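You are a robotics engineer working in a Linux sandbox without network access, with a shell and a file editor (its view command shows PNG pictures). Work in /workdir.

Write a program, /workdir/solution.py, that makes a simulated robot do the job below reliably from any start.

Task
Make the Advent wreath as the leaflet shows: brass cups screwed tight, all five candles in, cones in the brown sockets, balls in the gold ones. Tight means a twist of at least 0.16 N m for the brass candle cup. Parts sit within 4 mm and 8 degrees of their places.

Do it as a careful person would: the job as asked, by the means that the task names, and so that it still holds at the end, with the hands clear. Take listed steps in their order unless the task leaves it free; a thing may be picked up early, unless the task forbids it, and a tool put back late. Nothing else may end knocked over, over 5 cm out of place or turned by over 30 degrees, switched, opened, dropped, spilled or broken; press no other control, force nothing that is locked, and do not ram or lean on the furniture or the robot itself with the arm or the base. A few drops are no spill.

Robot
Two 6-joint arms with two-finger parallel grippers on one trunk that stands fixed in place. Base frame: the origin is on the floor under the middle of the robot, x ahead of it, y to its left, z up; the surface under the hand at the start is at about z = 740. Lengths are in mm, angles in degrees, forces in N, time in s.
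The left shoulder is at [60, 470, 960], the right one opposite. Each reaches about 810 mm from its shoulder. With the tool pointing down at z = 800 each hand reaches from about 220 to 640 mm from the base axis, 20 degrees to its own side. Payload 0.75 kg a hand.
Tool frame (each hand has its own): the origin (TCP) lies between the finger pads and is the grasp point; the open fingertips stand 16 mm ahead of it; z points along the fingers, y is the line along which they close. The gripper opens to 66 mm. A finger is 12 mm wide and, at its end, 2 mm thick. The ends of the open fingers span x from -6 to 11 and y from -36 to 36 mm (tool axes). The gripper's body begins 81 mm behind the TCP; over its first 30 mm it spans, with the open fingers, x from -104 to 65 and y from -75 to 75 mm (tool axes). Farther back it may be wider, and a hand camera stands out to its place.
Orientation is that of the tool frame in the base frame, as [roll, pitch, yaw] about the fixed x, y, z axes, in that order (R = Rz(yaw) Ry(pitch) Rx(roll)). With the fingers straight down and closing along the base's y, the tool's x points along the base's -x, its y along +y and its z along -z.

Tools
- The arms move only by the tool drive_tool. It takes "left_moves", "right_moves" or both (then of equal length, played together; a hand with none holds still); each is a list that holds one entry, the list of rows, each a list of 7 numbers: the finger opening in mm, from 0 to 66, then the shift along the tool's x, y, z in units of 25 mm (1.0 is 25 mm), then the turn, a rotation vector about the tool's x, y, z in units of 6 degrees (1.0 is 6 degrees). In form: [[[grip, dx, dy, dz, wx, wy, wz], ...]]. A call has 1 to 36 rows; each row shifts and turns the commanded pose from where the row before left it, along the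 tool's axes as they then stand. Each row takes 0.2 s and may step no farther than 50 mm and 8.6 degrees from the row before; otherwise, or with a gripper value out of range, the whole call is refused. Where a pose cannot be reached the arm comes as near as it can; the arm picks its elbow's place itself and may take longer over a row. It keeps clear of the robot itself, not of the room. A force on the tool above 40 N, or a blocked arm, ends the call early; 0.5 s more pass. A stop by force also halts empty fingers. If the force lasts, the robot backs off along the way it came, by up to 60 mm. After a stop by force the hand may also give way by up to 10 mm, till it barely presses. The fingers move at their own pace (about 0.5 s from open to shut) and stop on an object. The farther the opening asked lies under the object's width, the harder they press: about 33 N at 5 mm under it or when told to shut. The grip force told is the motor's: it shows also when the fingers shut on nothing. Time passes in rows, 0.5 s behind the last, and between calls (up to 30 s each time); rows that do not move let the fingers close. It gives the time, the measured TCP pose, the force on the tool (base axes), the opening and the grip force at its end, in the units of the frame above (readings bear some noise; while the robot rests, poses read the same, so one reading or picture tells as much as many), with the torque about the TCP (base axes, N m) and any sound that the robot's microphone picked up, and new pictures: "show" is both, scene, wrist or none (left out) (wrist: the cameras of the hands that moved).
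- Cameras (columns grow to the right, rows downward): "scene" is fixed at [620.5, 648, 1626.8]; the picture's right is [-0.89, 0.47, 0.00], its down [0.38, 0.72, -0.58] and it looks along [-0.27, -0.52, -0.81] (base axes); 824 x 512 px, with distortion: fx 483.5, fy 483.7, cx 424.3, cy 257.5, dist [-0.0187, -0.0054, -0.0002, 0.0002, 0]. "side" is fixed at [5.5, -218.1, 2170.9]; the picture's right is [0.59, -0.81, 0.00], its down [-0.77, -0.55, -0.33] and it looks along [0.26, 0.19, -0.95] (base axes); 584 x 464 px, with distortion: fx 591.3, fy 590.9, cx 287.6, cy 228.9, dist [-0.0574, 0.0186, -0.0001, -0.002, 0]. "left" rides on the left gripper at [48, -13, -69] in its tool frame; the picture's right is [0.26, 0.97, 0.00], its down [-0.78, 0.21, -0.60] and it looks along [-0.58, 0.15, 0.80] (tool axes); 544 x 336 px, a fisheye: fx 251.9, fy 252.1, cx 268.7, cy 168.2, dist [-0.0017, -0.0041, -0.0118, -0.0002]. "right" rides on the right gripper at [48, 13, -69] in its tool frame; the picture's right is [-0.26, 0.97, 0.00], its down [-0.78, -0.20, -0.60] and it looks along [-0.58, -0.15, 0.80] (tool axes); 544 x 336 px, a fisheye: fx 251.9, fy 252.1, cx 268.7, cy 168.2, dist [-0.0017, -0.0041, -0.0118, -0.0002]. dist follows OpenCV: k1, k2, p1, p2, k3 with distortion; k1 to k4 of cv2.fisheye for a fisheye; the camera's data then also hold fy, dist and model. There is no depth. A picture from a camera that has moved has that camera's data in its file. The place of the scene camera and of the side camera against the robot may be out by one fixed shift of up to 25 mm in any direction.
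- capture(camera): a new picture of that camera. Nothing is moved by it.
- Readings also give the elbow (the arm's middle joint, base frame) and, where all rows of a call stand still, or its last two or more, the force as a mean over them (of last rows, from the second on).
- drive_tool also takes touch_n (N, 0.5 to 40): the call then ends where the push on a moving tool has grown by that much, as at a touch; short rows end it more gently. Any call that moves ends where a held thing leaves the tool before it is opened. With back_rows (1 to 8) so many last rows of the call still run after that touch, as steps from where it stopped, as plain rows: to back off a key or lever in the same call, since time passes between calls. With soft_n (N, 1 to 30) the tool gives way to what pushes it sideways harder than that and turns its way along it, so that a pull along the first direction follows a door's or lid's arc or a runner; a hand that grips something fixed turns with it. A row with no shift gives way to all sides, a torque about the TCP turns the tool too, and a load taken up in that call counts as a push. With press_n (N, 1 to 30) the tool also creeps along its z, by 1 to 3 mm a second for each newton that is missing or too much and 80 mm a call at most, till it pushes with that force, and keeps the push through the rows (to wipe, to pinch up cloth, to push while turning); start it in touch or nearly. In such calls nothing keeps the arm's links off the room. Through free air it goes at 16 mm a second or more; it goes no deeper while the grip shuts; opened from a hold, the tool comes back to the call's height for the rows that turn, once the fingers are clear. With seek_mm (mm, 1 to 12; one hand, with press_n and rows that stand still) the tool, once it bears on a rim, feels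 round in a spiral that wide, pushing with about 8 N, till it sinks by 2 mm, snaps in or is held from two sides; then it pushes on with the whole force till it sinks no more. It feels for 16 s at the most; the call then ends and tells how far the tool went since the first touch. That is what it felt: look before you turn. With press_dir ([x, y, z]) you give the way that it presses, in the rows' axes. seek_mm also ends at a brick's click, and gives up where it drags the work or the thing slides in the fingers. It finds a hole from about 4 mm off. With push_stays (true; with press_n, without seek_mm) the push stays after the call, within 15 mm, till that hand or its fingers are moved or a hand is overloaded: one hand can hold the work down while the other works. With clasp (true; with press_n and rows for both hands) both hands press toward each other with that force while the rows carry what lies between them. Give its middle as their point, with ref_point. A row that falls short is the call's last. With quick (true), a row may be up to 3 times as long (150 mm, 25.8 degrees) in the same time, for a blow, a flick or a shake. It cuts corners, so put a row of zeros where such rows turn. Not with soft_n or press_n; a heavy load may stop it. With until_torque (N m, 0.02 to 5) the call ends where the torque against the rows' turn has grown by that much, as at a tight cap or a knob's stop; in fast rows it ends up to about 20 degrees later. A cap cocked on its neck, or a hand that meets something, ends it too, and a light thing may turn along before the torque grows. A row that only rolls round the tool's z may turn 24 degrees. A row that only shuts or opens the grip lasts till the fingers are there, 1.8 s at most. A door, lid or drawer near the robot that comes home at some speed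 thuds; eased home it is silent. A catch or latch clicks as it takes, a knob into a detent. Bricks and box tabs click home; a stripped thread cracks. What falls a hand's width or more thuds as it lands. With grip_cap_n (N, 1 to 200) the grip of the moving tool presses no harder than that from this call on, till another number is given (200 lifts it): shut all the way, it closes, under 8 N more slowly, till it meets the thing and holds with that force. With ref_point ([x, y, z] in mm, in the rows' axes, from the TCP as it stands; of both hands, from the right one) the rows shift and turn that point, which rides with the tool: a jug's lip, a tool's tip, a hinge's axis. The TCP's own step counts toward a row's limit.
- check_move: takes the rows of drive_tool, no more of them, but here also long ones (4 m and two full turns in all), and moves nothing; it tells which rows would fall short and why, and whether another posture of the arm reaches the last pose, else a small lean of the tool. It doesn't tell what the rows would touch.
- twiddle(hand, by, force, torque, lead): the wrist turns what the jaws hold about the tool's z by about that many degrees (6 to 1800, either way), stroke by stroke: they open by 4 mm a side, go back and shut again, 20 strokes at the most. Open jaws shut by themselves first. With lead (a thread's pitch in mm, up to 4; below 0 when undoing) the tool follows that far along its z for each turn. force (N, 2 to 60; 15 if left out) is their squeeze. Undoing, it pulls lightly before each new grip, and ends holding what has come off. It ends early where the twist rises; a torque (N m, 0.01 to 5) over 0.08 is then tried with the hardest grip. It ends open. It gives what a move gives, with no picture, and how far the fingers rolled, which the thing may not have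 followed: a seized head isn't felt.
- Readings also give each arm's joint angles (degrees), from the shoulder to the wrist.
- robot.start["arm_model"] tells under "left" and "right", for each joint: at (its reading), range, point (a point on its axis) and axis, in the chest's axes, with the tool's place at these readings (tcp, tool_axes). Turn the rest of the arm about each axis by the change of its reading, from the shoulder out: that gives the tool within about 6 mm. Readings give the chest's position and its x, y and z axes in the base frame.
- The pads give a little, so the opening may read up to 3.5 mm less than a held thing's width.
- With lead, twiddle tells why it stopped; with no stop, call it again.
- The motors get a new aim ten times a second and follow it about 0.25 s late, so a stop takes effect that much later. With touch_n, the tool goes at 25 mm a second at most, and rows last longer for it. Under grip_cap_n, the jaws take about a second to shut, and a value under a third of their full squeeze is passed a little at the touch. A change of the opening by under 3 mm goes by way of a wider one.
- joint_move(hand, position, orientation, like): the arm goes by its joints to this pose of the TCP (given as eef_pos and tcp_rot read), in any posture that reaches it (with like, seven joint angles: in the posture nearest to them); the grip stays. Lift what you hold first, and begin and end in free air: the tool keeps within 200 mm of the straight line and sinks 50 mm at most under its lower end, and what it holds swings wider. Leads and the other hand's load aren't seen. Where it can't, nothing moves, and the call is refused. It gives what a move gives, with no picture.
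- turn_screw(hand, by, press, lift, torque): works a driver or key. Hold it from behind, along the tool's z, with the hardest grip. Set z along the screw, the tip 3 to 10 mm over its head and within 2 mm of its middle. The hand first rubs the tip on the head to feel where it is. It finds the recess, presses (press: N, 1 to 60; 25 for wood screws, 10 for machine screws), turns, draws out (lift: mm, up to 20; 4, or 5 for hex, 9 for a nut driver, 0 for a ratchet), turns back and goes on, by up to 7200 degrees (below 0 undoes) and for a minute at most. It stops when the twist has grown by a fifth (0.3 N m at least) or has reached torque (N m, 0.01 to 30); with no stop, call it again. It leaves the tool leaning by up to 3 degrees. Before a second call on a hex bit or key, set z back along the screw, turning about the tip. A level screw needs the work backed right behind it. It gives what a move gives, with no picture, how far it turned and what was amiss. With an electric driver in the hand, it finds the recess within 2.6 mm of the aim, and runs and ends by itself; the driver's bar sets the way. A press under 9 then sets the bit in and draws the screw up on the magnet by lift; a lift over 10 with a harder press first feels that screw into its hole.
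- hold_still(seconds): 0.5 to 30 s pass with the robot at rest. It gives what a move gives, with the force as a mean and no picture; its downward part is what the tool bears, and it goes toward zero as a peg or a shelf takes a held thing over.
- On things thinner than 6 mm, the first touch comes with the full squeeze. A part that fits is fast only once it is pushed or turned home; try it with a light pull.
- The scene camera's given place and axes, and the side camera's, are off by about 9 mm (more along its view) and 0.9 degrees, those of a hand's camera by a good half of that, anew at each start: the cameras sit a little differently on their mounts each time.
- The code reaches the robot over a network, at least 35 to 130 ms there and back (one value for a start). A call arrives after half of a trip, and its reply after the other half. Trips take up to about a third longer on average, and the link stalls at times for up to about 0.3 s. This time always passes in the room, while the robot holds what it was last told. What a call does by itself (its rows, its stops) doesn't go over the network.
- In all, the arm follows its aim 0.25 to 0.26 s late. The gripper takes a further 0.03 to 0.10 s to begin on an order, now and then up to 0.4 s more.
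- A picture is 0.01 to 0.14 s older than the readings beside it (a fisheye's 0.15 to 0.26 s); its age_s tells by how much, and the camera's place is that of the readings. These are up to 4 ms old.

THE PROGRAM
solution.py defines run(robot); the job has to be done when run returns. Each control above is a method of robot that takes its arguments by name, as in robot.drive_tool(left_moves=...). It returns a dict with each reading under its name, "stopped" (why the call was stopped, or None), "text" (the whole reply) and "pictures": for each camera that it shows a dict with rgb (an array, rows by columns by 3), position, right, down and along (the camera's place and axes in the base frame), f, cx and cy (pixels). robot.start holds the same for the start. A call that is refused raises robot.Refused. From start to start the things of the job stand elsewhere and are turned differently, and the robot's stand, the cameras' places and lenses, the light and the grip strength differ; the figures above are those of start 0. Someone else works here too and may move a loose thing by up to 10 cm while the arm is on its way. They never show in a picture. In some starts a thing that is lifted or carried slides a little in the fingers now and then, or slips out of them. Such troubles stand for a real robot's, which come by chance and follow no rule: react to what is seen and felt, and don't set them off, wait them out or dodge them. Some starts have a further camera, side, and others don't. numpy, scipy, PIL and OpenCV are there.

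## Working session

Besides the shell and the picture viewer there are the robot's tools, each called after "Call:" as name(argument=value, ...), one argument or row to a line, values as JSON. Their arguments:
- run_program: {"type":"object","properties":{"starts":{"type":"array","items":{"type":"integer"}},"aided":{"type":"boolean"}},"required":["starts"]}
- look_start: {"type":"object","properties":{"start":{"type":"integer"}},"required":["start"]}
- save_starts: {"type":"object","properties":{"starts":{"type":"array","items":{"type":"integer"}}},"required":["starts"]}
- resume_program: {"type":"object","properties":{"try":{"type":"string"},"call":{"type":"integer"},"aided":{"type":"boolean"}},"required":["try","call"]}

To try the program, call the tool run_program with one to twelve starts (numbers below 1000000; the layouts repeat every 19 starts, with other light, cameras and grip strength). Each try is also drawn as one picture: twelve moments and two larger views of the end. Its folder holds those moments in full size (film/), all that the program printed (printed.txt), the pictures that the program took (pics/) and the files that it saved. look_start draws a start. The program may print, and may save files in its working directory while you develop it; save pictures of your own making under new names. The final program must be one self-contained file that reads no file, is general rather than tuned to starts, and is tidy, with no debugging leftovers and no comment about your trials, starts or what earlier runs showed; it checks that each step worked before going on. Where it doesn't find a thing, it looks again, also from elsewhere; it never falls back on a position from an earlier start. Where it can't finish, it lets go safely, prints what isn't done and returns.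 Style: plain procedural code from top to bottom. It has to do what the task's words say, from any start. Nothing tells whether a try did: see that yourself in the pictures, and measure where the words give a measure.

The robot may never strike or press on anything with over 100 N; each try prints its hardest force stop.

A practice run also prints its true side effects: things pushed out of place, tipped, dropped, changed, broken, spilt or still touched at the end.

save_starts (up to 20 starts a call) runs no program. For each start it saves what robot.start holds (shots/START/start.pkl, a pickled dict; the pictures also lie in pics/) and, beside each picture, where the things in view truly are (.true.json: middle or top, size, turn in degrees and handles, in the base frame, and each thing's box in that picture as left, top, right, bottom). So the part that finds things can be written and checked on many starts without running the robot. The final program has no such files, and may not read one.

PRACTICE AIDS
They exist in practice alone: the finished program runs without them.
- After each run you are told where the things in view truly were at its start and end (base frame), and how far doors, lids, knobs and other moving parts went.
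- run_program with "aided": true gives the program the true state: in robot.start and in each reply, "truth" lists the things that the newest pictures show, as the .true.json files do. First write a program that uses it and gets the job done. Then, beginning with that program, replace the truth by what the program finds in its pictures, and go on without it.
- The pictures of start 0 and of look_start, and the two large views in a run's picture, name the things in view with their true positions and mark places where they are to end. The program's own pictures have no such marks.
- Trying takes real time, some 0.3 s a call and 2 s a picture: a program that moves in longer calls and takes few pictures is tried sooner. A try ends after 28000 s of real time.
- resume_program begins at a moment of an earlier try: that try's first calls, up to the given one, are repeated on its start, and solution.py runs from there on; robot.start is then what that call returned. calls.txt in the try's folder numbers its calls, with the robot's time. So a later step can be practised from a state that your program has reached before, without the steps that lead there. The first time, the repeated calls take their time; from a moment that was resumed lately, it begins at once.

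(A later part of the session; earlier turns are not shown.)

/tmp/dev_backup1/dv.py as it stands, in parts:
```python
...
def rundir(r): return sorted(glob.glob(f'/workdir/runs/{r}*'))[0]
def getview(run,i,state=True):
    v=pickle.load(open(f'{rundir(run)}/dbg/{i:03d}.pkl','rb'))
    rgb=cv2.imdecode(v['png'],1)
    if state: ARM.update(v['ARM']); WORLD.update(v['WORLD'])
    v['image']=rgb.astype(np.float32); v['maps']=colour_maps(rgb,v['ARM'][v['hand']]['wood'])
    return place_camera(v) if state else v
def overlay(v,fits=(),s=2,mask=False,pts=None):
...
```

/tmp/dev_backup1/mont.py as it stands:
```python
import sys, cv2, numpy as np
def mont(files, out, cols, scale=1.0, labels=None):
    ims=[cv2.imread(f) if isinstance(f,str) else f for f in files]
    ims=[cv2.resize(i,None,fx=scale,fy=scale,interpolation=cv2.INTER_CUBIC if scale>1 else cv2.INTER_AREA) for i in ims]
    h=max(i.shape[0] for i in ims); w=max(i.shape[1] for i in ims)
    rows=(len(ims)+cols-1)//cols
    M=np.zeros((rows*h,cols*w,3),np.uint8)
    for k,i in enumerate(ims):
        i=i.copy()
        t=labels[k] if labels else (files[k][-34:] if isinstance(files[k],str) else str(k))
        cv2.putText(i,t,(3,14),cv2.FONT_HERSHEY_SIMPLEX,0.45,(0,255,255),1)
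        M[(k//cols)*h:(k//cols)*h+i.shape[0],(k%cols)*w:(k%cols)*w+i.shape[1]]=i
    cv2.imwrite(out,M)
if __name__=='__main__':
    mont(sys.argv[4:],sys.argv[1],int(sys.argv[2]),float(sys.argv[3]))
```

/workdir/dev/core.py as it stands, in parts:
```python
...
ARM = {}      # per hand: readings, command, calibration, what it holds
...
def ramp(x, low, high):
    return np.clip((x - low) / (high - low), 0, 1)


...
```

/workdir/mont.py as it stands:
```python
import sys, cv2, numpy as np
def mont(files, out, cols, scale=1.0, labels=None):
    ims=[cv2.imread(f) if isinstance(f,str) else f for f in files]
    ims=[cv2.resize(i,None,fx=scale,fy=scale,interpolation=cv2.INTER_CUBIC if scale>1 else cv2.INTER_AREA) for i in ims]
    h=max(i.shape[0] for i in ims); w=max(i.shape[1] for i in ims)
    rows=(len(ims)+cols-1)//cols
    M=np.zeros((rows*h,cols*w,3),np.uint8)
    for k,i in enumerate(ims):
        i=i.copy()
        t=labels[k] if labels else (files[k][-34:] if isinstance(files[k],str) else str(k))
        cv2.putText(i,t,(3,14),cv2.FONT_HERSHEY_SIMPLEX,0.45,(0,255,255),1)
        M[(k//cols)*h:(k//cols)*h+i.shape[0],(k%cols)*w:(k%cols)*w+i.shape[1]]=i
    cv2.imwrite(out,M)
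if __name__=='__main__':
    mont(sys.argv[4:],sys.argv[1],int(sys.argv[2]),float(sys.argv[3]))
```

Call:
run_program(
  starts=[0,1,2,3,4,5,6,7],
  aided=true,
)

```text
start 0: the program ran to its end; ended at 2970 s after 2716 calls; force stops 0; side effects: none; picture: runs/016_start0/film.png
truly, at the start (base frame, mm): fir wreath ring middle [392.0, 12.0, 759.0], turned -179.0 degrees; red candle middle [483.0, -238.0, 821.0], turned -89.0 degrees; pine cone pick middle [226.0, 222.0, 775.0], turned 143.0 degrees; gold ball pick middle [571.0, 417.0, 774.0], turned 174.0 degrees; red candle middle [484.0, -294.0, 821.0], turned -89.0 degrees; pine cone pick middle [267.0, 460.0, 775.0], turned 140.0 degrees; gold ball pick middle [470.0, 220.0, 773.0], turned 137.0 degrees; red candle middle [485.0, -350.0, 821.0], turned -89.0 degrees; pine cone pick middle [430.0, 461.0, 775.0], turned 76.0 degrees; gold ball pick middle [491.0, 511.0, 774.0], turned 16.0 degrees; red candle middle [485.0, -406.0, 821.0], turned -89.0 degrees; pine cone pick middle [351.0, 249.0, 775.0], turned -166.0 degrees; gold ball pick middle [586.0, 323.0, 774.0], turned 10.0 degrees; white pillar candle middle [379.0, -416.0, 790.0], turned 177.0 degrees; brass candle cup middle [407.0, -284.0, 758.0], turned 174.0 degrees; brass candle cup middle [213.0, -312.0, 758.0], turned 160.0 degrees
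truly, at the end (base frame, mm): fir wreath ring middle [394.0, 4.0, 759.0], turned -179.0 degrees; red candle middle [483.0, -238.0, 821.0], turned -90.0 degrees; pine cone pick middle [368.0, -114.0, 795.0], turned -117.0 degrees; gold ball pick middle [509.0, 39.0, 793.0], turned 168.0 degrees; red candle middle [484.0, -294.0, 821.0], turned -90.0 degrees; pine cone pick middle [422.0, 122.0, 795.0], turned 164.0 degrees; gold ball pick middle [278.0, -31.0, 794.0], turned 150.0 degrees; red candle middle [574.0, 458.0, 815.0], turned -7.0 degrees; pine cone pick middle [512.0, -25.0, 795.0], turned 90.0 degrees; gold ball pick middle [360.0, 123.0, 793.0], turned -39.0 degrees; red candle middle [662.0, 329.0, 749.0], turned -100.0 degrees; pine cone pick middle [275.0, 33.0, 795.0], turned -176.0 degrees; gold ball pick middle [430.0, -111.0, 793.0], turned 29.0 degrees; white pillar candle middle [368.0, 58.0, 775.0], turned 121.0 degrees; brass candle cup middle [482.0, -80.0, 780.0], turned 89.0 degrees; brass candle cup middle [306.0, 88.0, 780.0], turned -96.0 degrees
Trouble: the candle did not go into its place
Trouble: the candle did not go into its place
Trouble: the candle did not go into its place
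Trouble: the candle did not go into its place
Trouble: the candle did not go into its place
Giving up: the candle did not go into its place
Not done: pillar candle in the dish (1 missing)
Not done: red candles in the cups (4 missing)

start 1: the program ran to its end; ended at 2356 s after 2011 calls; force stops 0; side effects: none; picture: runs/016_start1/film.png
truly, at the start (base frame, mm): fir wreath ring middle [373.0, -17.0, 759.0], turned -90.0 degrees; red candle middle [514.0, -253.0, 821.0], turned -86.0 degrees; pine cone pick middle [456.0, 272.0, 775.0], turned -110.0 degrees; gold ball pick middle [258.0, 209.0, 774.0], turned -5.0 degrees; red candle middle [517.0, -309.0, 821.0], turned -86.0 degrees; pine cone pick middle [572.0, 395.0, 775.0], turned -78.0 degrees; gold ball pick middle [362.0, 184.0, 773.0], turned 106.0 degrees; red candle middle [521.0, -365.0, 821.0], turned -86.0 degrees; pine cone pick middle [587.0, 319.0, 775.0], turned -31.0 degrees; gold ball pick middle [234.0, 465.0, 774.0], turned 49.0 degrees; red candle middle [524.0, -421.0, 821.0], turned -86.0 degrees; pine cone pick middle [356.0, 427.0, 775.0], turned 16.0 degrees; gold ball pick middle [483.0, 196.0, 774.0], turned -138.0 degrees; white pillar candle middle [389.0, -481.0, 790.0], turned -91.0 degrees; brass candle cup middle [239.0, -235.0, 758.0], turned -5.0 degrees; brass candle cup middle [344.0, -350.0, 758.0], turned -170.0 degrees
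truly, at the end (base frame, mm): fir wreath ring middle [374.0, -13.0, 759.0], turned -90.0 degrees; red candle middle [514.0, -253.0, 821.0], turned -87.0 degrees; pine cone pick middle [255.0, 16.0, 795.0], turned -151.0 degrees; gold ball pick middle [256.0, -45.0, 793.0], turned 41.0 degrees; red candle middle [517.0, -309.0, 821.0], turned -87.0 degrees; pine cone pick middle [344.0, -132.0, 795.0], turned -179.0 degrees; gold ball pick middle [408.0, -130.0, 793.0], turned 128.0 degrees; red candle middle [460.0, 522.0, 749.0], turned -92.0 degrees; pine cone pick middle [492.0, -44.0, 795.0], turned -109.0 degrees; gold ball pick middle [343.0, 103.0, 794.0], turned -166.0 degrees; red candle middle [642.0, 349.0, 749.0], turned -102.0 degrees; pine cone pick middle [405.0, 104.0, 795.0], turned -93.0 degrees; gold ball pick middle [492.0, 19.0, 793.0], turned 163.0 degrees; white pillar candle middle [374.0, -14.0, 801.0], turned -35.0 degrees; brass candle cup middle [460.0, -99.0, 780.0], turned -96.0 degrees; brass candle cup middle [288.0, -100.0, 780.0], turned -128.0 degrees
Trouble: a part slipped out of the right hand
Trouble: a part slipped out of the right hand
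Trouble: the candle did not go into its place
Trouble: the candle did not go into its place
Trouble: the candle did not go into its place
Giving up: the candle did not go into its place
Not done: pillar candle in the dish (1 missing)
Not done: red candles in the cups (4 missing)

start 2: the program ran to its end; ended at 2729 s after 1993 calls; force stops 0; side effects: none; picture: runs/016_start2/film.png
truly, at the start (base frame, mm): fir wreath ring middle [426.0, -64.0, 759.0], turned -91.0 degrees; red candle middle [503.0, -277.0, 821.0], turned -85.0 degrees; pine cone pick middle [404.0, 160.0, 775.0], turned -141.0 degrees; gold ball pick middle [427.0, 407.0, 774.0], turned -91.0 degrees; red candle middle [508.0, -333.0, 821.0], turned -85.0 degrees; pine cone pick middle [536.0, 272.0, 775.0], turned -176.0 degrees; gold ball pick middle [571.0, 153.0, 773.0], turned 131.0 degrees; red candle middle [513.0, -389.0, 821.0], turned -85.0 degrees; pine cone pick middle [593.0, 298.0, 775.0], turned 10.0 degrees; gold ball pick middle [304.0, 212.0, 773.0], turned -105.0 degrees; red candle middle [518.0, -445.0, 821.0], turned -85.0 degrees; pine cone pick middle [506.0, 349.0, 775.0], turned 179.0 degrees; gold ball pick middle [491.0, 162.0, 774.0], turned -74.0 degrees; white pillar candle middle [667.0, -452.0, 790.0], turned -30.0 degrees; brass candle cup middle [342.0, -311.0, 758.0], turned -165.0 degrees; brass candle cup middle [356.0, -524.0, 758.0], turned 45.0 degrees
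truly, at the end (base frame, mm): fir wreath ring middle [445.0, -46.0, 759.0], turned -88.0 degrees; red candle middle [503.0, -277.0, 821.0], turned -85.0 degrees; pine cone pick middle [417.0, -163.0, 795.0], turned -175.0 degrees; gold ball pick middle [328.0, -84.0, 794.0], turned 140.0 degrees; red candle middle [524.0, 478.0, 749.0], turned 108.0 degrees; pine cone pick middle [325.0, -19.0, 795.0], turned -66.0 degrees; gold ball pick middle [481.0, -163.0, 793.0], turned 50.0 degrees; red candle middle [443.0, -413.0, 769.0], turned -98.0 degrees; pine cone pick middle [563.0, -75.0, 795.0], turned -44.0 degrees; gold ball pick middle [410.0, 69.0, 793.0], turned 132.0 degrees; red candle middle [398.0, -291.0, 749.0], turned -74.0 degrees; pine cone pick middle [472.0, 73.0, 795.0], turned -134.0 degrees; gold ball pick middle [563.0, -11.0, 793.0], turned -107.0 degrees; white pillar candle middle [445.0, -45.0, 801.0], turned 15.0 degrees; brass candle cup middle [362.0, -136.0, 780.0], turned 168.0 degrees; brass candle cup middle [355.0, 37.0, 780.0], turned -2.0 degrees
Trouble: the ring does not turn
Trouble: the right hand cannot reach [361.  49. 917.]
Trouble: the candle did not go into its place
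Trouble: the left hand cannot reach [526.  49. 918.]
Trouble: the candle could not be lined up with its place
Giving up: the left hand cannot reach [524.  50. 919.]
Not done: red candles in the cups (4 missing)

start 3: the program ran to its end; ended at 1272 s after 853 calls; force stops 0; side effects: none; picture: runs/016_start3/film.png
truly, at the start (base frame, mm): fir wreath ring middle [426.0, -67.0, 759.0], turned -91.0 degrees; red candle middle [522.0, -272.0, 821.0], turned -88.0 degrees; pine cone pick middle [656.0, 313.0, 775.0], turned -60.0 degrees; gold ball pick middle [568.0, 160.0, 774.0], turned -44.0 degrees; red candle middle [523.0, -328.0, 821.0], turned -88.0 degrees; pine cone pick middle [464.0, 143.0, 775.0], turned 12.0 degrees; gold ball pick middle [293.0, 160.0, 773.0], turned -133.0 degrees; red candle middle [525.0, -384.0, 821.0], turned -88.0 degrees; pine cone pick middle [296.0, 450.0, 775.0], turned -17.0 degrees; gold ball pick middle [682.0, 238.0, 774.0], turned 5.0 degrees; red candle middle [527.0, -440.0, 821.0], turned -88.0 degrees; pine cone pick middle [578.0, 302.0, 775.0], turned -41.0 degrees; gold ball pick middle [275.0, 385.0, 774.0], turned 180.0 degrees; white pillar candle middle [610.0, -386.0, 790.0], turned 49.0 degrees; brass candle cup middle [347.0, -437.0, 758.0], turned -7.0 degrees; brass candle cup middle [417.0, -362.0, 758.0], turned -137.0 degrees
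truly, at the end (base frame, mm): fir wreath ring middle [431.0, -59.0, 759.0], turned -93.0 degrees; red candle middle [522.0, -272.0, 821.0], turned -88.0 degrees; pine cone pick middle [656.0, 313.0, 775.0], turned -60.0 degrees; gold ball pick middle [568.0, 160.0, 774.0], turned -44.0 degrees; red candle middle [523.0, -328.0, 821.0], turned -88.0 degrees; pine cone pick middle [464.0, 143.0, 775.0], turned 12.0 degrees; gold ball pick middle [293.0, 160.0, 773.0], turned -133.0 degrees; red candle middle [525.0, -384.0, 821.0], turned -88.0 degrees; pine cone pick middle [296.0, 450.0, 775.0], turned -17.0 degrees; gold ball pick middle [682.0, 238.0, 774.0], turned 5.0 degrees; red candle middle [527.0, -440.0, 821.0], turned -88.0 degrees; pine cone pick middle [578.0, 302.0, 775.0], turned -41.0 degrees; gold ball pick middle [275.0, 385.0, 774.0], turned 180.0 degrees; white pillar candle middle [610.0, -386.0, 790.0], turned 49.0 degrees; brass candle cup middle [341.0, -141.0, 780.0], turned 41.0 degrees; brass candle cup middle [349.0, 31.0, 780.0], turned -136.0 degrees
Trouble: the ring does not turn
Trouble: no loose pillar is within reach
Trouble: no loose pillar is within reach
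Trouble: no loose pillar is within reach
Trouble: no loose pillar is within reach
Giving up: no loose pillar is within reach
Not done: pillar candle in the dish (1 missing)
Not done: cones in the brown sockets (4 missing)
Not done: balls in the gold sockets (4 missing)
Not done: red candles in the cups (4 missing)

start 4: the program ran to its end; ended at 1717 s after 1309 calls; force stops 0; side effects: ball pick on the floor; picture: runs/016_start4/film.png
truly, at the start (base frame, mm): fir wreath ring middle [409.0, -50.0, 759.0], turned -88.0 degrees; red candle middle [516.0, -271.0, 821.0], turned -89.0 degrees; pine cone pick middle [628.0, 382.0, 775.0], turned -143.0 degrees; gold ball pick middle [345.0, 409.0, 774.0], turned -84.0 degrees; red candle middle [517.0, -327.0, 821.0], turned -89.0 degrees; pine cone pick middle [321.0, 180.0, 775.0], turned -87.0 degrees; gold ball pick middle [592.0, 208.0, 773.0], turned -127.0 degrees; red candle middle [518.0, -383.0, 821.0], turned -89.0 degrees; pine cone pick middle [228.0, 353.0, 775.0], turned 110.0 degrees; gold ball pick middle [650.0, 304.0, 774.0], turned -72.0 degrees; red candle middle [519.0, -439.0, 821.0], turned -89.0 degrees; pine cone pick middle [510.0, 168.0, 775.0], turned 1.0 degrees; gold ball pick middle [505.0, 240.0, 779.0], turned -90.0 degrees; white pillar candle middle [397.0, -422.0, 790.0], turned -47.0 degrees; brass candle cup middle [276.0, -478.0, 758.0], turned -30.0 degrees; brass candle cup middle [613.0, -323.0, 758.0], turned 150.0 degrees
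truly, at the end (base frame, mm): fir wreath ring middle [404.0, -52.0, 759.0], turned -90.0 degrees; red candle middle [516.0, -271.0, 821.0], turned -89.0 degrees; pine cone pick middle [372.0, -168.0, 795.0], turned 132.0 degrees; gold ball pick middle [286.0, 978.0, 29.0], turned 156.0 degrees; red candle middle [517.0, -327.0, 821.0], turned -89.0 degrees; pine cone pick middle [522.0, -84.0, 795.0], turned -56.0 degrees; gold ball pick middle [436.0, -170.0, 793.0], turned -158.0 degrees; red candle middle [518.0, -383.0, 821.0], turned -89.0 degrees; pine cone pick middle [285.0, -19.0, 795.0], turned -162.0 degrees; gold ball pick middle [523.0, -22.0, 794.0], turned -133.0 degrees; red candle middle [519.0, -439.0, 821.0], turned -89.0 degrees; pine cone pick middle [436.0, 66.0, 795.0], turned -42.0 degrees; gold ball pick middle [288.0, -85.0, 793.0], turned -7.0 degrees; white pillar candle middle [405.0, -51.0, 801.0], turned -5.0 degrees; brass candle cup middle [491.0, 35.0, 780.0], turned 80.0 degrees; brass candle cup middle [318.0, -138.0, 780.0], turned 139.0 degrees
Trouble: a ball is not where it was thought to be
Trouble: the ball did not go into its place
Trouble: no loose ball is within reach
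Trouble: a ball is not where it was thought to be
Trouble: no loose ball is within reach
Giving up: no loose ball is within reach
Not done: balls in the gold sockets (1 missing)
Not done: red candles in the cups (4 missing)

start 5: the program ran to its end; ended at 1535 s after 1159 calls; force stops 0; side effects: none; picture: runs/016_start5/film.png
truly, at the start (base frame, mm): fir wreath ring middle [409.0, -99.0, 759.0], turned -93.0 degrees; red candle middle [523.0, -326.0, 821.0], turned -90.0 degrees; pine cone pick middle [522.0, 344.0, 775.0], turned -93.0 degrees; gold ball pick middle [453.0, 329.0, 774.0], turned -2.0 degrees; red candle middle [524.0, -382.0, 821.0], turned -90.0 degrees; pine cone pick middle [380.0, 110.0, 775.0], turned -4.0 degrees; gold ball pick middle [317.0, 132.0, 753.0], turned 64.0 degrees; red candle middle [524.0, -438.0, 821.0], turned -90.0 degrees; pine cone pick middle [339.0, 391.0, 775.0], turned 122.0 degrees; gold ball pick middle [602.0, 152.0, 774.0], turned 135.0 degrees; red candle middle [524.0, -494.0, 821.0], turned -90.0 degrees; pine cone pick middle [328.0, 330.0, 775.0], turned 87.0 degrees; gold ball pick middle [612.0, 261.0, 774.0], turned 6.0 degrees; white pillar candle middle [289.0, -610.0, 790.0], turned 62.0 degrees; brass candle cup middle [314.0, -317.0, 758.0], turned 107.0 degrees; brass candle cup middle [398.0, -604.0, 758.0], turned -92.0 degrees
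truly, at the end (base frame, mm): fir wreath ring middle [413.0, -90.0, 759.0], turned -99.0 degrees; red candle middle [523.0, -326.0, 821.0], turned -90.0 degrees; pine cone pick middle [366.0, -201.0, 795.0], turned -136.0 degrees; gold ball pick middle [472.0, -74.0, 753.0], turned 29.0 degrees; red candle middle [524.0, -382.0, 821.0], turned -90.0 degrees; pine cone pick middle [525.0, -138.0, 795.0], turned 0.0 degrees; gold ball pick middle [427.0, -211.0, 793.0], turned -114.0 degrees; red candle middle [524.0, -438.0, 821.0], turned -90.0 degrees; pine cone pick middle [300.0, -40.0, 795.0], turned -1.0 degrees; gold ball pick middle [534.0, -76.0, 793.0], turned 72.0 degrees; red candle middle [524.0, -494.0, 821.0], turned -90.0 degrees; pine cone pick middle [462.0, 20.0, 795.0], turned -23.0 degrees; gold ball pick middle [293.0, -102.0, 794.0], turned -42.0 degrees; white pillar candle middle [413.0, -89.0, 801.0], turned 139.0 degrees; brass candle cup middle [511.0, -17.0, 780.0], turned -81.0 degrees; brass candle cup middle [341.0, 8.0, 780.0], turned -25.0 degrees
Trouble: the ball does not sit right
Trouble: no loose ball is within reach
Trouble: no loose ball is within reach
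Trouble: no loose ball is within reach
Trouble: no loose ball is within reach
Giving up: no loose ball is within reach
Not done: balls in the gold sockets (1 missing)
Not done: red candles in the cups (4 missing)

start 6: the program ran to its end; ended at 2523 s after 2049 calls; force stops 0; side effects: none; picture: runs/016_start6/film.png
truly, at the start (base frame, mm): fir wreath ring middle [352.0, -9.0, 759.0], turned -89.0 degrees; red candle middle [492.0, -261.0, 821.0], turned -98.0 degrees; pine cone pick middle [257.0, 513.0, 775.0], turned -157.0 degrees; gold ball pick middle [477.0, 511.0, 774.0], turned 92.0 degrees; red candle middle [484.0, -316.0, 821.0], turned -98.0 degrees; pine cone pick middle [344.0, 485.0, 775.0], turned 147.0 degrees; gold ball pick middle [292.0, 230.0, 773.0], turned -171.0 degrees; red candle middle [476.0, -372.0, 821.0], turned -98.0 degrees; pine cone pick middle [444.0, 186.0, 775.0], turned -91.0 degrees; gold ball pick middle [383.0, 194.0, 774.0], turned 31.0 degrees; red candle middle [469.0, -427.0, 821.0], turned -98.0 degrees; pine cone pick middle [597.0, 417.0, 775.0], turned 33.0 degrees; gold ball pick middle [481.0, 288.0, 774.0], turned -8.0 degrees; white pillar candle middle [366.0, -406.0, 790.0], turned -65.0 degrees; brass candle cup middle [393.0, -275.0, 758.0], turned -172.0 degrees; brass candle cup middle [216.0, -405.0, 758.0], turned -160.0 degrees
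truly, at the end (base frame, mm): fir wreath ring middle [353.0, -15.0, 759.0], turned -89.0 degrees; red candle middle [268.0, -102.0, 850.0], turned -64.0 degrees; pine cone pick middle [235.0, 13.0, 795.0], turned 170.0 degrees; gold ball pick middle [473.0, 16.0, 793.0], turned 82.0 degrees; red candle middle [339.0, -395.0, 815.0], turned 15.0 degrees; pine cone pick middle [385.0, 101.0, 795.0], turned 131.0 degrees; gold ball pick middle [322.0, 100.0, 793.0], turned -147.0 degrees; red candle middle [502.0, 83.0, 749.0], turned 55.0 degrees; pine cone pick middle [324.0, -136.0, 795.0], turned -48.0 degrees; gold ball pick middle [387.0, -135.0, 793.0], turned 69.0 degrees; red candle middle [339.0, -269.0, 815.0], turned -15.0 degrees; pine cone pick middle [471.0, -46.0, 795.0], turned 32.0 degrees; gold ball pick middle [236.0, -48.0, 793.0], turned -55.0 degrees; white pillar candle middle [375.0, 30.0, 787.0], turned -30.0 degrees; brass candle cup middle [266.0, 70.0, 780.0], turned -160.0 degrees; brass candle cup middle [439.0, 72.0, 780.0], turned 173.0 degrees
Trouble: the candle did not go into its place
Trouble: the candle did not go into its place
Trouble: the candle could not be lined up with its place
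Trouble: the ring was not found
Trouble: the candle did not go into its place
Giving up: the ring was not found
Not done: pillar candle in the dish (1 missing)
Not done: red candles in the cups (3 missing)

start 7: the program ran to its end; ended at 1435 s after 995 calls; force stops 0; side effects: none; picture: runs/016_start7/film.png
truly, at the start (base frame, mm): fir wreath ring middle [431.0, -3.0, 759.0], turned -93.0 degrees; red candle middle [577.0, -236.0, 821.0], turned -80.0 degrees; pine cone pick middle [344.0, 217.0, 775.0], turned 85.0 degrees; gold ball pick middle [400.0, 216.0, 774.0], turned 5.0 degrees; red candle middle [586.0, -291.0, 821.0], turned -80.0 degrees; pine cone pick middle [600.0, 302.0, 775.0], turned 155.0 degrees; gold ball pick middle [483.0, 451.0, 773.0], turned -145.0 degrees; red candle middle [595.0, -347.0, 821.0], turned -80.0 degrees; pine cone pick middle [294.0, 485.0, 775.0], turned -134.0 degrees; gold ball pick middle [408.0, 484.0, 774.0], turned 47.0 degrees; red candle middle [605.0, -402.0, 821.0], turned -80.0 degrees; pine cone pick middle [595.0, 228.0, 775.0], turned 84.0 degrees; gold ball pick middle [478.0, 221.0, 774.0], turned 94.0 degrees; white pillar candle middle [486.0, -379.0, 790.0], turned -51.0 degrees; brass candle cup middle [291.0, -236.0, 758.0], turned 42.0 degrees; brass candle cup middle [347.0, -419.0, 758.0], turned 145.0 degrees
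truly, at the end (base frame, mm): fir wreath ring middle [411.0, -29.0, 759.0], turned -18.0 degrees; red candle middle [577.0, -236.0, 821.0], turned -80.0 degrees; pine cone pick middle [344.0, 217.0, 775.0], turned 85.0 degrees; gold ball pick middle [400.0, 216.0, 774.0], turned 5.0 degrees; red candle middle [586.0, -291.0, 821.0], turned -80.0 degrees; pine cone pick middle [600.0, 302.0, 775.0], turned 155.0 degrees; gold ball pick middle [483.0, 451.0, 773.0], turned -145.0 degrees; red candle middle [595.0, -347.0, 821.0], turned -80.0 degrees; pine cone pick middle [294.0, 485.0, 775.0], turned -134.0 degrees; gold ball pick middle [408.0, 484.0, 774.0], turned 47.0 degrees; red candle middle [605.0, -402.0, 821.0], turned -80.0 degrees; pine cone pick middle [595.0, 228.0, 775.0], turned 84.0 degrees; gold ball pick middle [478.0, 221.0, 774.0], turned 94.0 degrees; white pillar candle middle [486.0, -379.0, 790.0], turned -51.0 degrees; brass candle cup middle [357.0, 80.0, 780.0], turned -138.0 degrees; brass candle cup middle [324.0, -86.0, 783.0], turned 31.0 degrees
Trouble: a cup is not where it was thought to be
Trouble: the cup does not sit right
Trouble: a cup is not where it was thought to be
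Trouble: a cup is not where it was thought to be
Trouble: a cup is not where it was thought to be
Giving up: a cup is not where it was thought to be
Not done: brass cups screwed tight (1 missing)
Not done: pillar candle in the dish (1 missing)
Not done: cones in the brown sockets (4 missing)
Not done: balls in the gold sockets (4 missing)
Not done: red candles in the cups (4 missing)
```

```bash
cd /workdir/dev; ./lg 016_start1 ' ring |locate' 190 | sed -n '/pick right candle/,$p' | sed -E 's/sp\[[^]]*\]//' | head -24; ./lg 016_start0 | grep -n 'try candle' | head -14 | awk '{printf "%s %s %s | ", $5,$6,$7}'
```

```text
c940 t1272 pick right candle [521.86 -420.35 746.2 ] [0. 0. 1.] None 10
c948 t1281 gripped 16.00 28.80
c951 t1284 #189 right held candle [n156 s0.90 p[526.2 -416.7 792.5] ] [156, 153] [15.01 0. 99.36] [9.28 -1.36 99.65] [-0.1 0.02 -0.99] 16.00
c951 t1284 place right candle 5
c954 t1291 #190 right held candle [n107 s0.62 p[283.6 69.4 823.6] ] [107, 88, 93] [9.28 -1.36 99.65] [9.28 -1.36 99.65] [-0.1 0.02 -0.99] 16.00
c958 t1294 #191 right held candle [n98 s0.57 p[282.5 70.9 801.6] ] [98, 93, 90] [9.28 -1.36 99.65] [9.28 -1.36 99.65] [-0.1 0.02 -0.99] 16.00
c961 t1297 lower [0.09 2.22 0.64] [1.1 2.8 1.5]
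c962 t1298 lower [0.28 2.12 -0.76] [-1.4 -3.9 1.9]
c963 t1300 lower [1.38 2.61 -5.16] [-0.1 0.7 1.4]
c964 t1301 lower [0.34 -0.1 -9.14] [-4.8 -7.4 -0.9]
c965 t1302 lower [0.48 1.29 -10.45] [0.1 -0.7 2.8]
c966 t1303 lower [0.69 1.55 -14.89] [-0.4 -2. 0.7]
c967 t1304 lower [0.5 0.62 -18.37] [-2.2 -7.5 0. ]
c968 t1306 lower [0.96 1.92 -19.3 ] [-0.3 -0.7 2.7]
c969 t1307 lower [0.85 1.93 -20. ] [-0.6 -2.9 4.1]
c971 t1308 #192 right held candle [n94 s0.54 p[284.8 73.9 777.7] ] [94, 80, 101] [9.28 -1.36 99.65] [9.28 -1.36 99.65] [-0.1 0.02 -0.99] 16.00
c971 t1308 try candle [0.85 1.93 -20. ]
c976 t1313 #193 placed candle [n115 s0.83 p[283.9 72.3 776. ] ] [0.1 0.07 1.01] 0.47 [('fir wr', [374.0, -13.0, 759.0], -90.0, 0, [740.0, 778.0]), ('red ca', [287.0, 72.0, 850
c977 t1322 pick left candle [283.85 72.2 775. ] [0. 0. 1.] 5 10
c984 t1330 gripped 16.10 28.30
c987 t1333 #196 left held candle [n153 s0.87 p[289. 66.6 818.5] ] [153, 156] [13.52 -0. 99.42] [8.14 0.42 100.74] [-0.08 -0. -1. ] 16.10
c987 t1333 place left candle 2
c990 t1336 #197 left held candle [n100 s0.57 p[459.9 75.9 828.9] ] [100, 111, 108] [8.14 0.42 100.74] [8.14 0.42 100.74] [-0.08 -0. -1. ] 16.10
c994 t1339 #198 left held candle [n94 s0.54 p[456.9 75.9 805.8] ] [94, 95, 96] [8.14 0.42 100.74] [8.14 0.42 100.74] [-0.08 -0. -1. ] 16.10
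[-0.34 0.01 0.21] | [3.38 3.9 -21.63] | [2.5 -1.74 -0.78] | [2.24 -2.21 -2.09] | [-2.68 3.22 -4.91] | [3.61 -2.45 -4.7 | [3.55 -1.73 -4.89] | [-0.12 -0.56 -5.94] | [3.82 -2.35 -6.45] | [1.88 0.14 -6.1 | [2.95 -3.67 -6.73] | [6.04 -3.59 -11.92] | [3.73 -4.13 -11.53] | [0.59 0.39 -11.35] | 
```

```bash
cd /workdir/dev; ./lg 016_start1 ' ring |locate' 190 | sed -n '/#198/,$p' | sed -E 's/sp\[[^]]*\]//' | head -16;  python3 dv.py 016_start1 3 0.9 196 197 198 199 200 202 2>&1 | tail -2
```

```text
c994 t1339 #198 left held candle [n94 s0.54 p[456.9 75.9 805.8] ] [94, 95, 96] [8.14 0.42 100.74] [8.14 0.42 100.74] [-0.08 -0. -1. ] 16.10
c999 t1344 lower [-0.1 -1.51 -0.28] [0. 0.2 0.3]
c1000 t1345 lower [0.4 -1.92 -1.9 ] [-2. 1.2 3. ]
c1001 t1346 lower [0.73 -2.16 -2.02] [-2.8 1.5 3.7]
c1002 t1348 lower [1.51 -3.26 -2.21] [-4.9 4.4 5.1]
c1004 t1349 #199 left held candle [n103 s0.59 p[458.2 71.3 795.6] ] [103, 82, 95] [8.14 0.42 100.74] [8.14 0.42 100.74] [-0.08 -0. -1. ] 16.10
c1004 t1349 try candle [1.51 -3.26 -2.21]
c1008 t1352 #200 left held candle [n97 s0.56 p[455. 77.8 824.9] ] [97, 106, 100] [8.14 0.42 100.74] [8.14 0.42 100.74] [-0.08 -0. -1. ] 16.10
c1012 t1355 #201 left held candle [n109 s0.63 p[456.8 76.3 805.9] ] [109, 93, 98] [8.14 0.42 100.74] [8.14 0.42 100.74] [-0.08 -0. -1. ] 16.10
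c1015 t1358 lower [0.91 -0.75 0.06] [0.1 1.1 0.4]
c1016 t1360 lower [2.24 -1.92 -2.05] [-1.3 1. 2.3]
c1017 t1361 lower [1.82 -1.79 -2.06] [-1.7 1.7 6.4]
c1019 t1362 #202 left held candle [n114 s0.65 p[458.3 73. 795.8] ] [114, 78, 95] [8.14 0.42 100.74] [8.14 0.42 100.74] [-0.08 -0. -1. ] 16.10
c1019 t1362 try candle [1.82 -1.79 -2.06]
c1023 t1366 #203 left held candle [n94 s0.54 p[455.9 78. 825.1] ] [94, 90, 98] [8.14 0.42 100.74] [8.14 0.42 100.74] [-0.08 -0. -1. ] 16.10
c1027 t1368 #204 left held candle [n110 s0.63 p[457.3 75.6 805.1] ] [110, 99, 110] [8.14 0.42 100.74] [8.14 0.42 100.74] [-0.08 -0. -1. ] 16.10
```

View /workdir/v/m1.png

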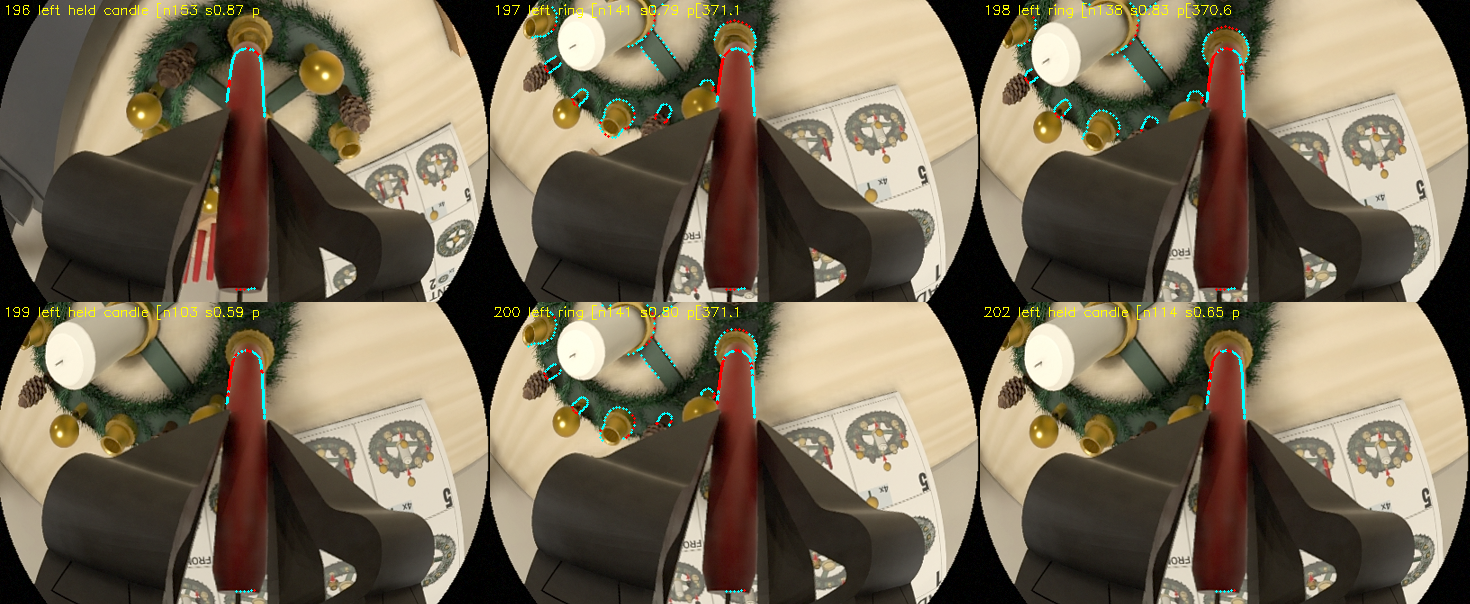

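```bash
cd /workdir/dev; cat > zz.py <<'E'
# zz.py RUN x0 y0 x1 y1 scale ids...  (crop; suffix r = raw)
from dv import *
run=sys.argv[1]; x0,y0,x1,y1=map(int,sys.argv[2:6]); s=float(sys.argv[6]); ims=[];lab=[]
for a in sys.argv[7:]:
    v=getview(run,int(a.rstrip('mr'))); im=overlay(v,() if a.endswith('r') else v['fits'],s,a.endswith('m'))
    ims.append(np.ascontiguousarray(im[int(y0*s):int(y1*s),int(x0*s):int(x1*s)])); lab.append(a)
mont(ims,'/workdir/v/m1.png',max(1,min(len(ims),int(1600/((x1-x0)*s)))),1,lab)
E
python3 zz.py 016_start1 235 10 310 140 4 196r 196 197r 198r 198
```

```text
(no output)
```

View /workdir/v/m1.png

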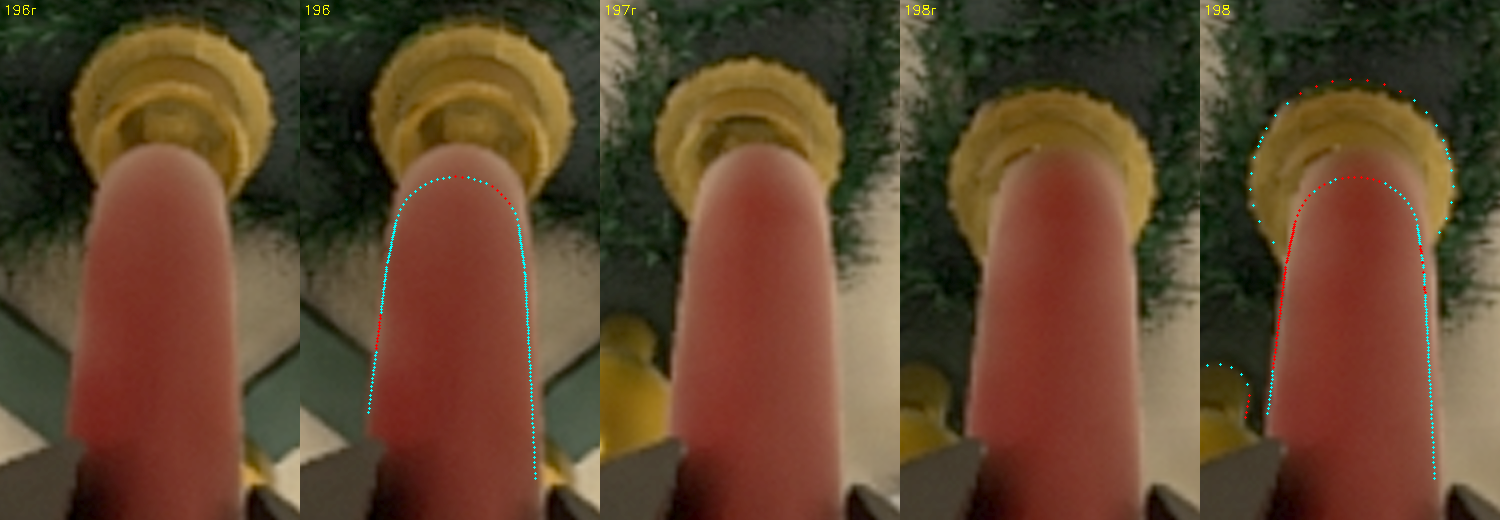

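```bash
cd /workdir/dev; cat > mp.py <<'E'
from dv import *
ims=[]
for run,pat in (('016_start1','held candle'),('016_start0','held candle'),('016_start2','held candle'),('016_start6','held candle')):
    ids=[int(l.split('#')[1].split()[0]) for l in open(rundir(run)+'/debug.txt') if pat in l][:3:2]
    for i in ids:
        v=getview(run,i); x=cv2.GaussianBlur(v['image'],(0,0),.7)/np.float32(ARM[v['hand']]['wood'])+.05
        warm,yellow=np.log(x[...,0]/x[...,1]),np.log(x[...,1]/x[...,2])
        m=ramp(warm-0.6*yellow,0.04,0.22)
        a=overlay(v,(),2)[:260,440:660]; b=cv2.resize(np.uint8(m*255),None,fx=2,fy=2)[:260,440:660]
        ims.append(np.vstack([a,cv2.cvtColor(b,cv2.COLOR_GRAY2BGR)]))
cv2.imwrite('/workdir/v/m1.png',np.hstack(ims))
E
python3 mp.py; for s in 2 3 7 0; do echo start $s; grep -E 'dish|lifted|turned|ring turn' /workdir/runs/016_start$s/debug.txt | sed -E "s/ +/ /g; s/\[\('fir wr', //; s/, 0, \[740.*//" | cut -d' ' -f3- | awk '{printf "%s; ", $0} /^turned/{print ""}' | cut -c1-260 | head -5; echo; done
```

```text
start 2
ring turn -1.99 -90.00 [439.0, -52.0, 759.0], -93.0; dish 0 60.30 23.80 [0.59 0.97 1.39]; lifted 59.70 [ 0. -0.7 -8. 0.08 -0.04 -0.01] [-2.03 -2.58 0.3 ]; turned -45.00 59.60 [-2.6 -2.3 -8.9 0.04 -0.1 0.08] [-1.35 -1.43 3.3 ] [0.4 0.06 0. ]; 
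ring turn -49.42 -42.58 [438.0, -53.0, 759.0], -140.0; dish 0 61.80 24.00 [ 0.15 -0.19 1.08]; lifted 61.80 [-2.2 -1.2 -6.9 0.06 -0.09 0.01] [-2.1 -2.97 0.41]; turned -42.58 59.80 [ 4.2 2.6 -6.6 -0.05 0.14 0.05] [ 1.72 -2.18 1. ] [1.78 0.64 0. ]; 
ring turn -77.82 -14.17 [438.0, -56.0, 759.0], -169.0; dish 0 60.10 24.00 [1.24 1.21 2.42]; lifted 59.70 [ 3.4 2.5 -8. 0.05 -0.03 0.01] [-2.18 -2.49 0.12]; turned -14.17 59.80 [-2.4 -3. -5. -0.12 -0.03 0.03] [-1.92 0.73 0.74] [2.22 4.13 0. ]; 
ring turn -93.81 1.82 [438.0, -53.0, 759.0], 175.0; ring turn -93.50 93.50 [438.0, -52.0, 759.0], 176.0; dish 0 61.80 24.20 [ 0.07 -0.06 -0.01]; lifted 61.80 [ 2.3 3. -8. 0.27 0.02 -0.07] [-1.58 -1.88 0.03]; turned 46.75 60.70 [ 6.7 5.2 -4.2 -0.09 0.1 -0.17] [
ring turn -82.84 82.84 [441.0, -48.0, 759.0], -174.0; dish 0 60.80 23.70 [1.25 0.94 1.78]; lifted 60.70 [ 3.7 3.5 -5.4 0.13 0.04 -0.11] [-1.68 -1.8 0.23]; turned 41.42 54.50 [ 4.4 3.3 -2.1 -0.09 0.17 0.06] [ -1.16 -12.05 0.63] [-1.55 -4.23 0. ]; 

start 3
ring turn 1.61 -90.00 [431.0, -64.0, 759.0], -90.0; dish 0 61.50 22.80 [ 0. -0.12 -1.53]; lifted 61.50 [ 2.1 3.1 -9.3 -0.05 -0.13 -0.01] [-2.07 -2.88 0.39]; turned -45.00 61.50 [-0.6 -0.2 -9.3 -0.01 0. 0.05] [-1.94 -0.08 1.07] [0.45 2.23 0. ]; 
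ring turn -43.34 -45.05 [430.0, -64.0, 759.0], -135.0; dish 0 61.50 22.60 [ 0.61 0.46 -1.01]; lifted 61.50 [ 3.2 2.4 -10.2 0.05 -0.13 0.02] [-1.87 -2.61 0.08]; turned -45.05 59.90 [-4.9 -6. -2.1 -0.01 0. 0.18] [-1.88 -0.03 1.57] [1.99 2.5 0. ]; 
ring turn -76.12 -12.27 [431.0, -62.0, 759.0], -168.0; dish 0 60.20 22.90 [0.92 0.53 3.27]; lifted 59.80 [ -1. -1.5 -10. 0.09 -0.01 0.01] [-3.44 -3.81 0.07]; turned -12.27 60.50 [ 4.9 3.9 -5.5 -0.03 0.07 0.23] [-2.74 -2.66 0.66] [1.25 0.05 0. ]; 
ring turn -87.36 -1.03 [430.0, -64.0, 759.0], -179.0; ring turn -86.35 86.35 [430.0, -61.0, 759.0], -178.0; dish 0 61.50 23.20 [-0.07 -0.53 -0.22]; lifted 61.50 [-2.1 -1.8 -8.3 -0.02 0.05 0. ] [-2.94 -2.98 0.27]; turned 43.17 58.70 [-4.7 -5. -7.9 -0.03 0.03 -0
ring turn -56.99 56.99 [432.0, -51.0, 759.0], -149.0; dish 0 59.90 23.20 [0.05 0.09 0.31]; lifted 60.20 [-2.6 -3.4 -7.1 0.11 -0.04 0.01] [-2.33 -2.99 0.37]; turned 56.99 55.60 [ 5.6 5. -2.2 0.07 0.21 0.2 ] [ 0.09 -13.52 0.07] [-1.67 -7.67 0. ]; 

start 7
ring turn -2.99 -105.00 [435.0, -1.0, 759.0], -96.0; dish 8 61.40 22.20 [ 0.27 0.33 -0.11]; lifted 61.40 [ 2.9 2.2 -9.3 -0.04 0. 0.09] [-1.89 -3.3 0.79]; turned -52.50 60.60 [-3.3 -4.8 -1.1 -0.05 0.05 0.04] [-4.31 -4.82 0.89] [-0.2 -1.38 0. ]; 
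ring turn -41.90 -66.10 [434.0, -3.0, 759.0], -135.0; dish 8 61.10 21.80 [0.63 1. 2.79]; lifted 61.10 [ 3.7 3.7 -8.5 0.02 -0.11 0.07] [-1.33 -3.65 -0.1 ]; turned -33.05 59.80 [ -6.9 -10.2 -4. 0.17 -0.01 0.12] [-2.46 -1.61 0.24] [1.61 0.69 0. ]; 
ring turn -66.48 -41.51 [432.0, -3.0, 759.0], -160.0; dish 8 60.70 22.10 [0.78 0.99 4.48]; lifted 61.10 [-0.3 -0.2 -9.3 0.05 -0.09 0.01] [-2.22 -3.77 -0.05]; turned -41.51 59.70 [-7.1 -9.7 -2.8 0.13 0.11 0.16] [-0.35 -2.09 1.88] [3.18 0.87 0. ]; 
ring turn -100.89 -7.10 [432.0, -3.0, 759.0], 166.0; ring turn -118.66 -60.00 [422.0, -25.0, 759.0], 148.0; dish 0 60.90 21.70 [-0.16 -0.22 -0.6 ]; lifted 61.00 [-0.4 -0.6 -8.4 -0.06 -0.22 -0.01] [-1.82 -2.87 0.65]; turned -60.00 57.60 [ 1.7 3. -7.5 -0.07 0.01
ring turn -145.39 -33.27 [430.0, -21.0, 759.0], 121.0; dish 0 61.70 22.30 [-1.13 -1.2 0.35]; lifted 61.40 [ 3.7 5.3 -6.1 -0.05 -0.09 -0.01] [-1.52 -2.5 0.78]; turned -33.27 58.10 [ 7.2 7.8 -4.9 -0.3 -0.06 0.3 ] [-12.86 -6.13 0.15] [-9.13 -5.04 0. ]; 

start 0
ring turn -1.93 120.00 [391.0, 10.0, 759.0], 179.0; dish 0 61.70 33.00 [0.77 0.92 1.6 ]; lifted 61.70 [-3. -3.9 -8.7 0.19 -0.05 -0.03] [-1.01 -1.64 3.91]; turned 60.00 61.70 [ 3.6 4.1 -7.9 -0.03 0.09 -0.11] [-0.72 -4.94 0.65] [ 0.42 -0.54 0. ]; 
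ring turn 58.19 59.89 [392.0, 7.0, 759.0], -121.0; dish 0 61.80 32.90 [ 0.85 -0.03 0.43]; lifted 61.80 [-2.4 -2.9 -8.9 0.15 0.07 -0.02] [-1.54 -2.24 2.02]; turned 59.89 61.40 [ 6.5 6.4 -9.3 -0.1 0.1 -0.21] [-0.6 -2.81 0.32] [-0.15 2.34 0. ]; 
ring turn 114.69 3.39 [393.0, 6.0, 759.0], -65.0; ring turn 114.40 -114.40 [396.0, 8.0, 759.0], -65.0; dish 0 62.10 32.50 [0.34 0.19 1.32]; lifted 62.10 [-0.1 0.4 -7.8 -0.04 0.05 0.03] [-1.5 -1.11 4.11]; turned -57.20 60.30 [ 3. 4.2 -3.9 0.58 0.17 0.4 ] [-3.54
ring turn 72.95 -72.95 [395.0, 8.0, 759.0], -107.0; dish 0 62.00 33.20 [0.28 0.93 1.61]; lifted 62.00 [-3.5 -5.3 -8.9 0.12 -0.1 0.01] [-1.71 -3.46 1.23]; turned -36.48 59.90 [ 4.6 7.8 -4.3 -0.02 0.17 0.21] [-5.57 -2.28 0.14] [-0.29 -0.19 0. ]; 
ring turn 52.81 -52.81 [393.0, 9.0, 759.0], -126.0; dish 0 61.60 33.30 [-0.06 0.53 0.92]; lifted 61.60 [-1.2 -1.5 -4.4 0.12 -0.29 0. ] [-1.74 -2.68 0.63]; turned -52.81 60.00 [ 0. 0.4 -4.6 0.27 0.11 0.09] [-1.34 -3.96 0.02] [ 2.32 -0.78 0. ]; 
```

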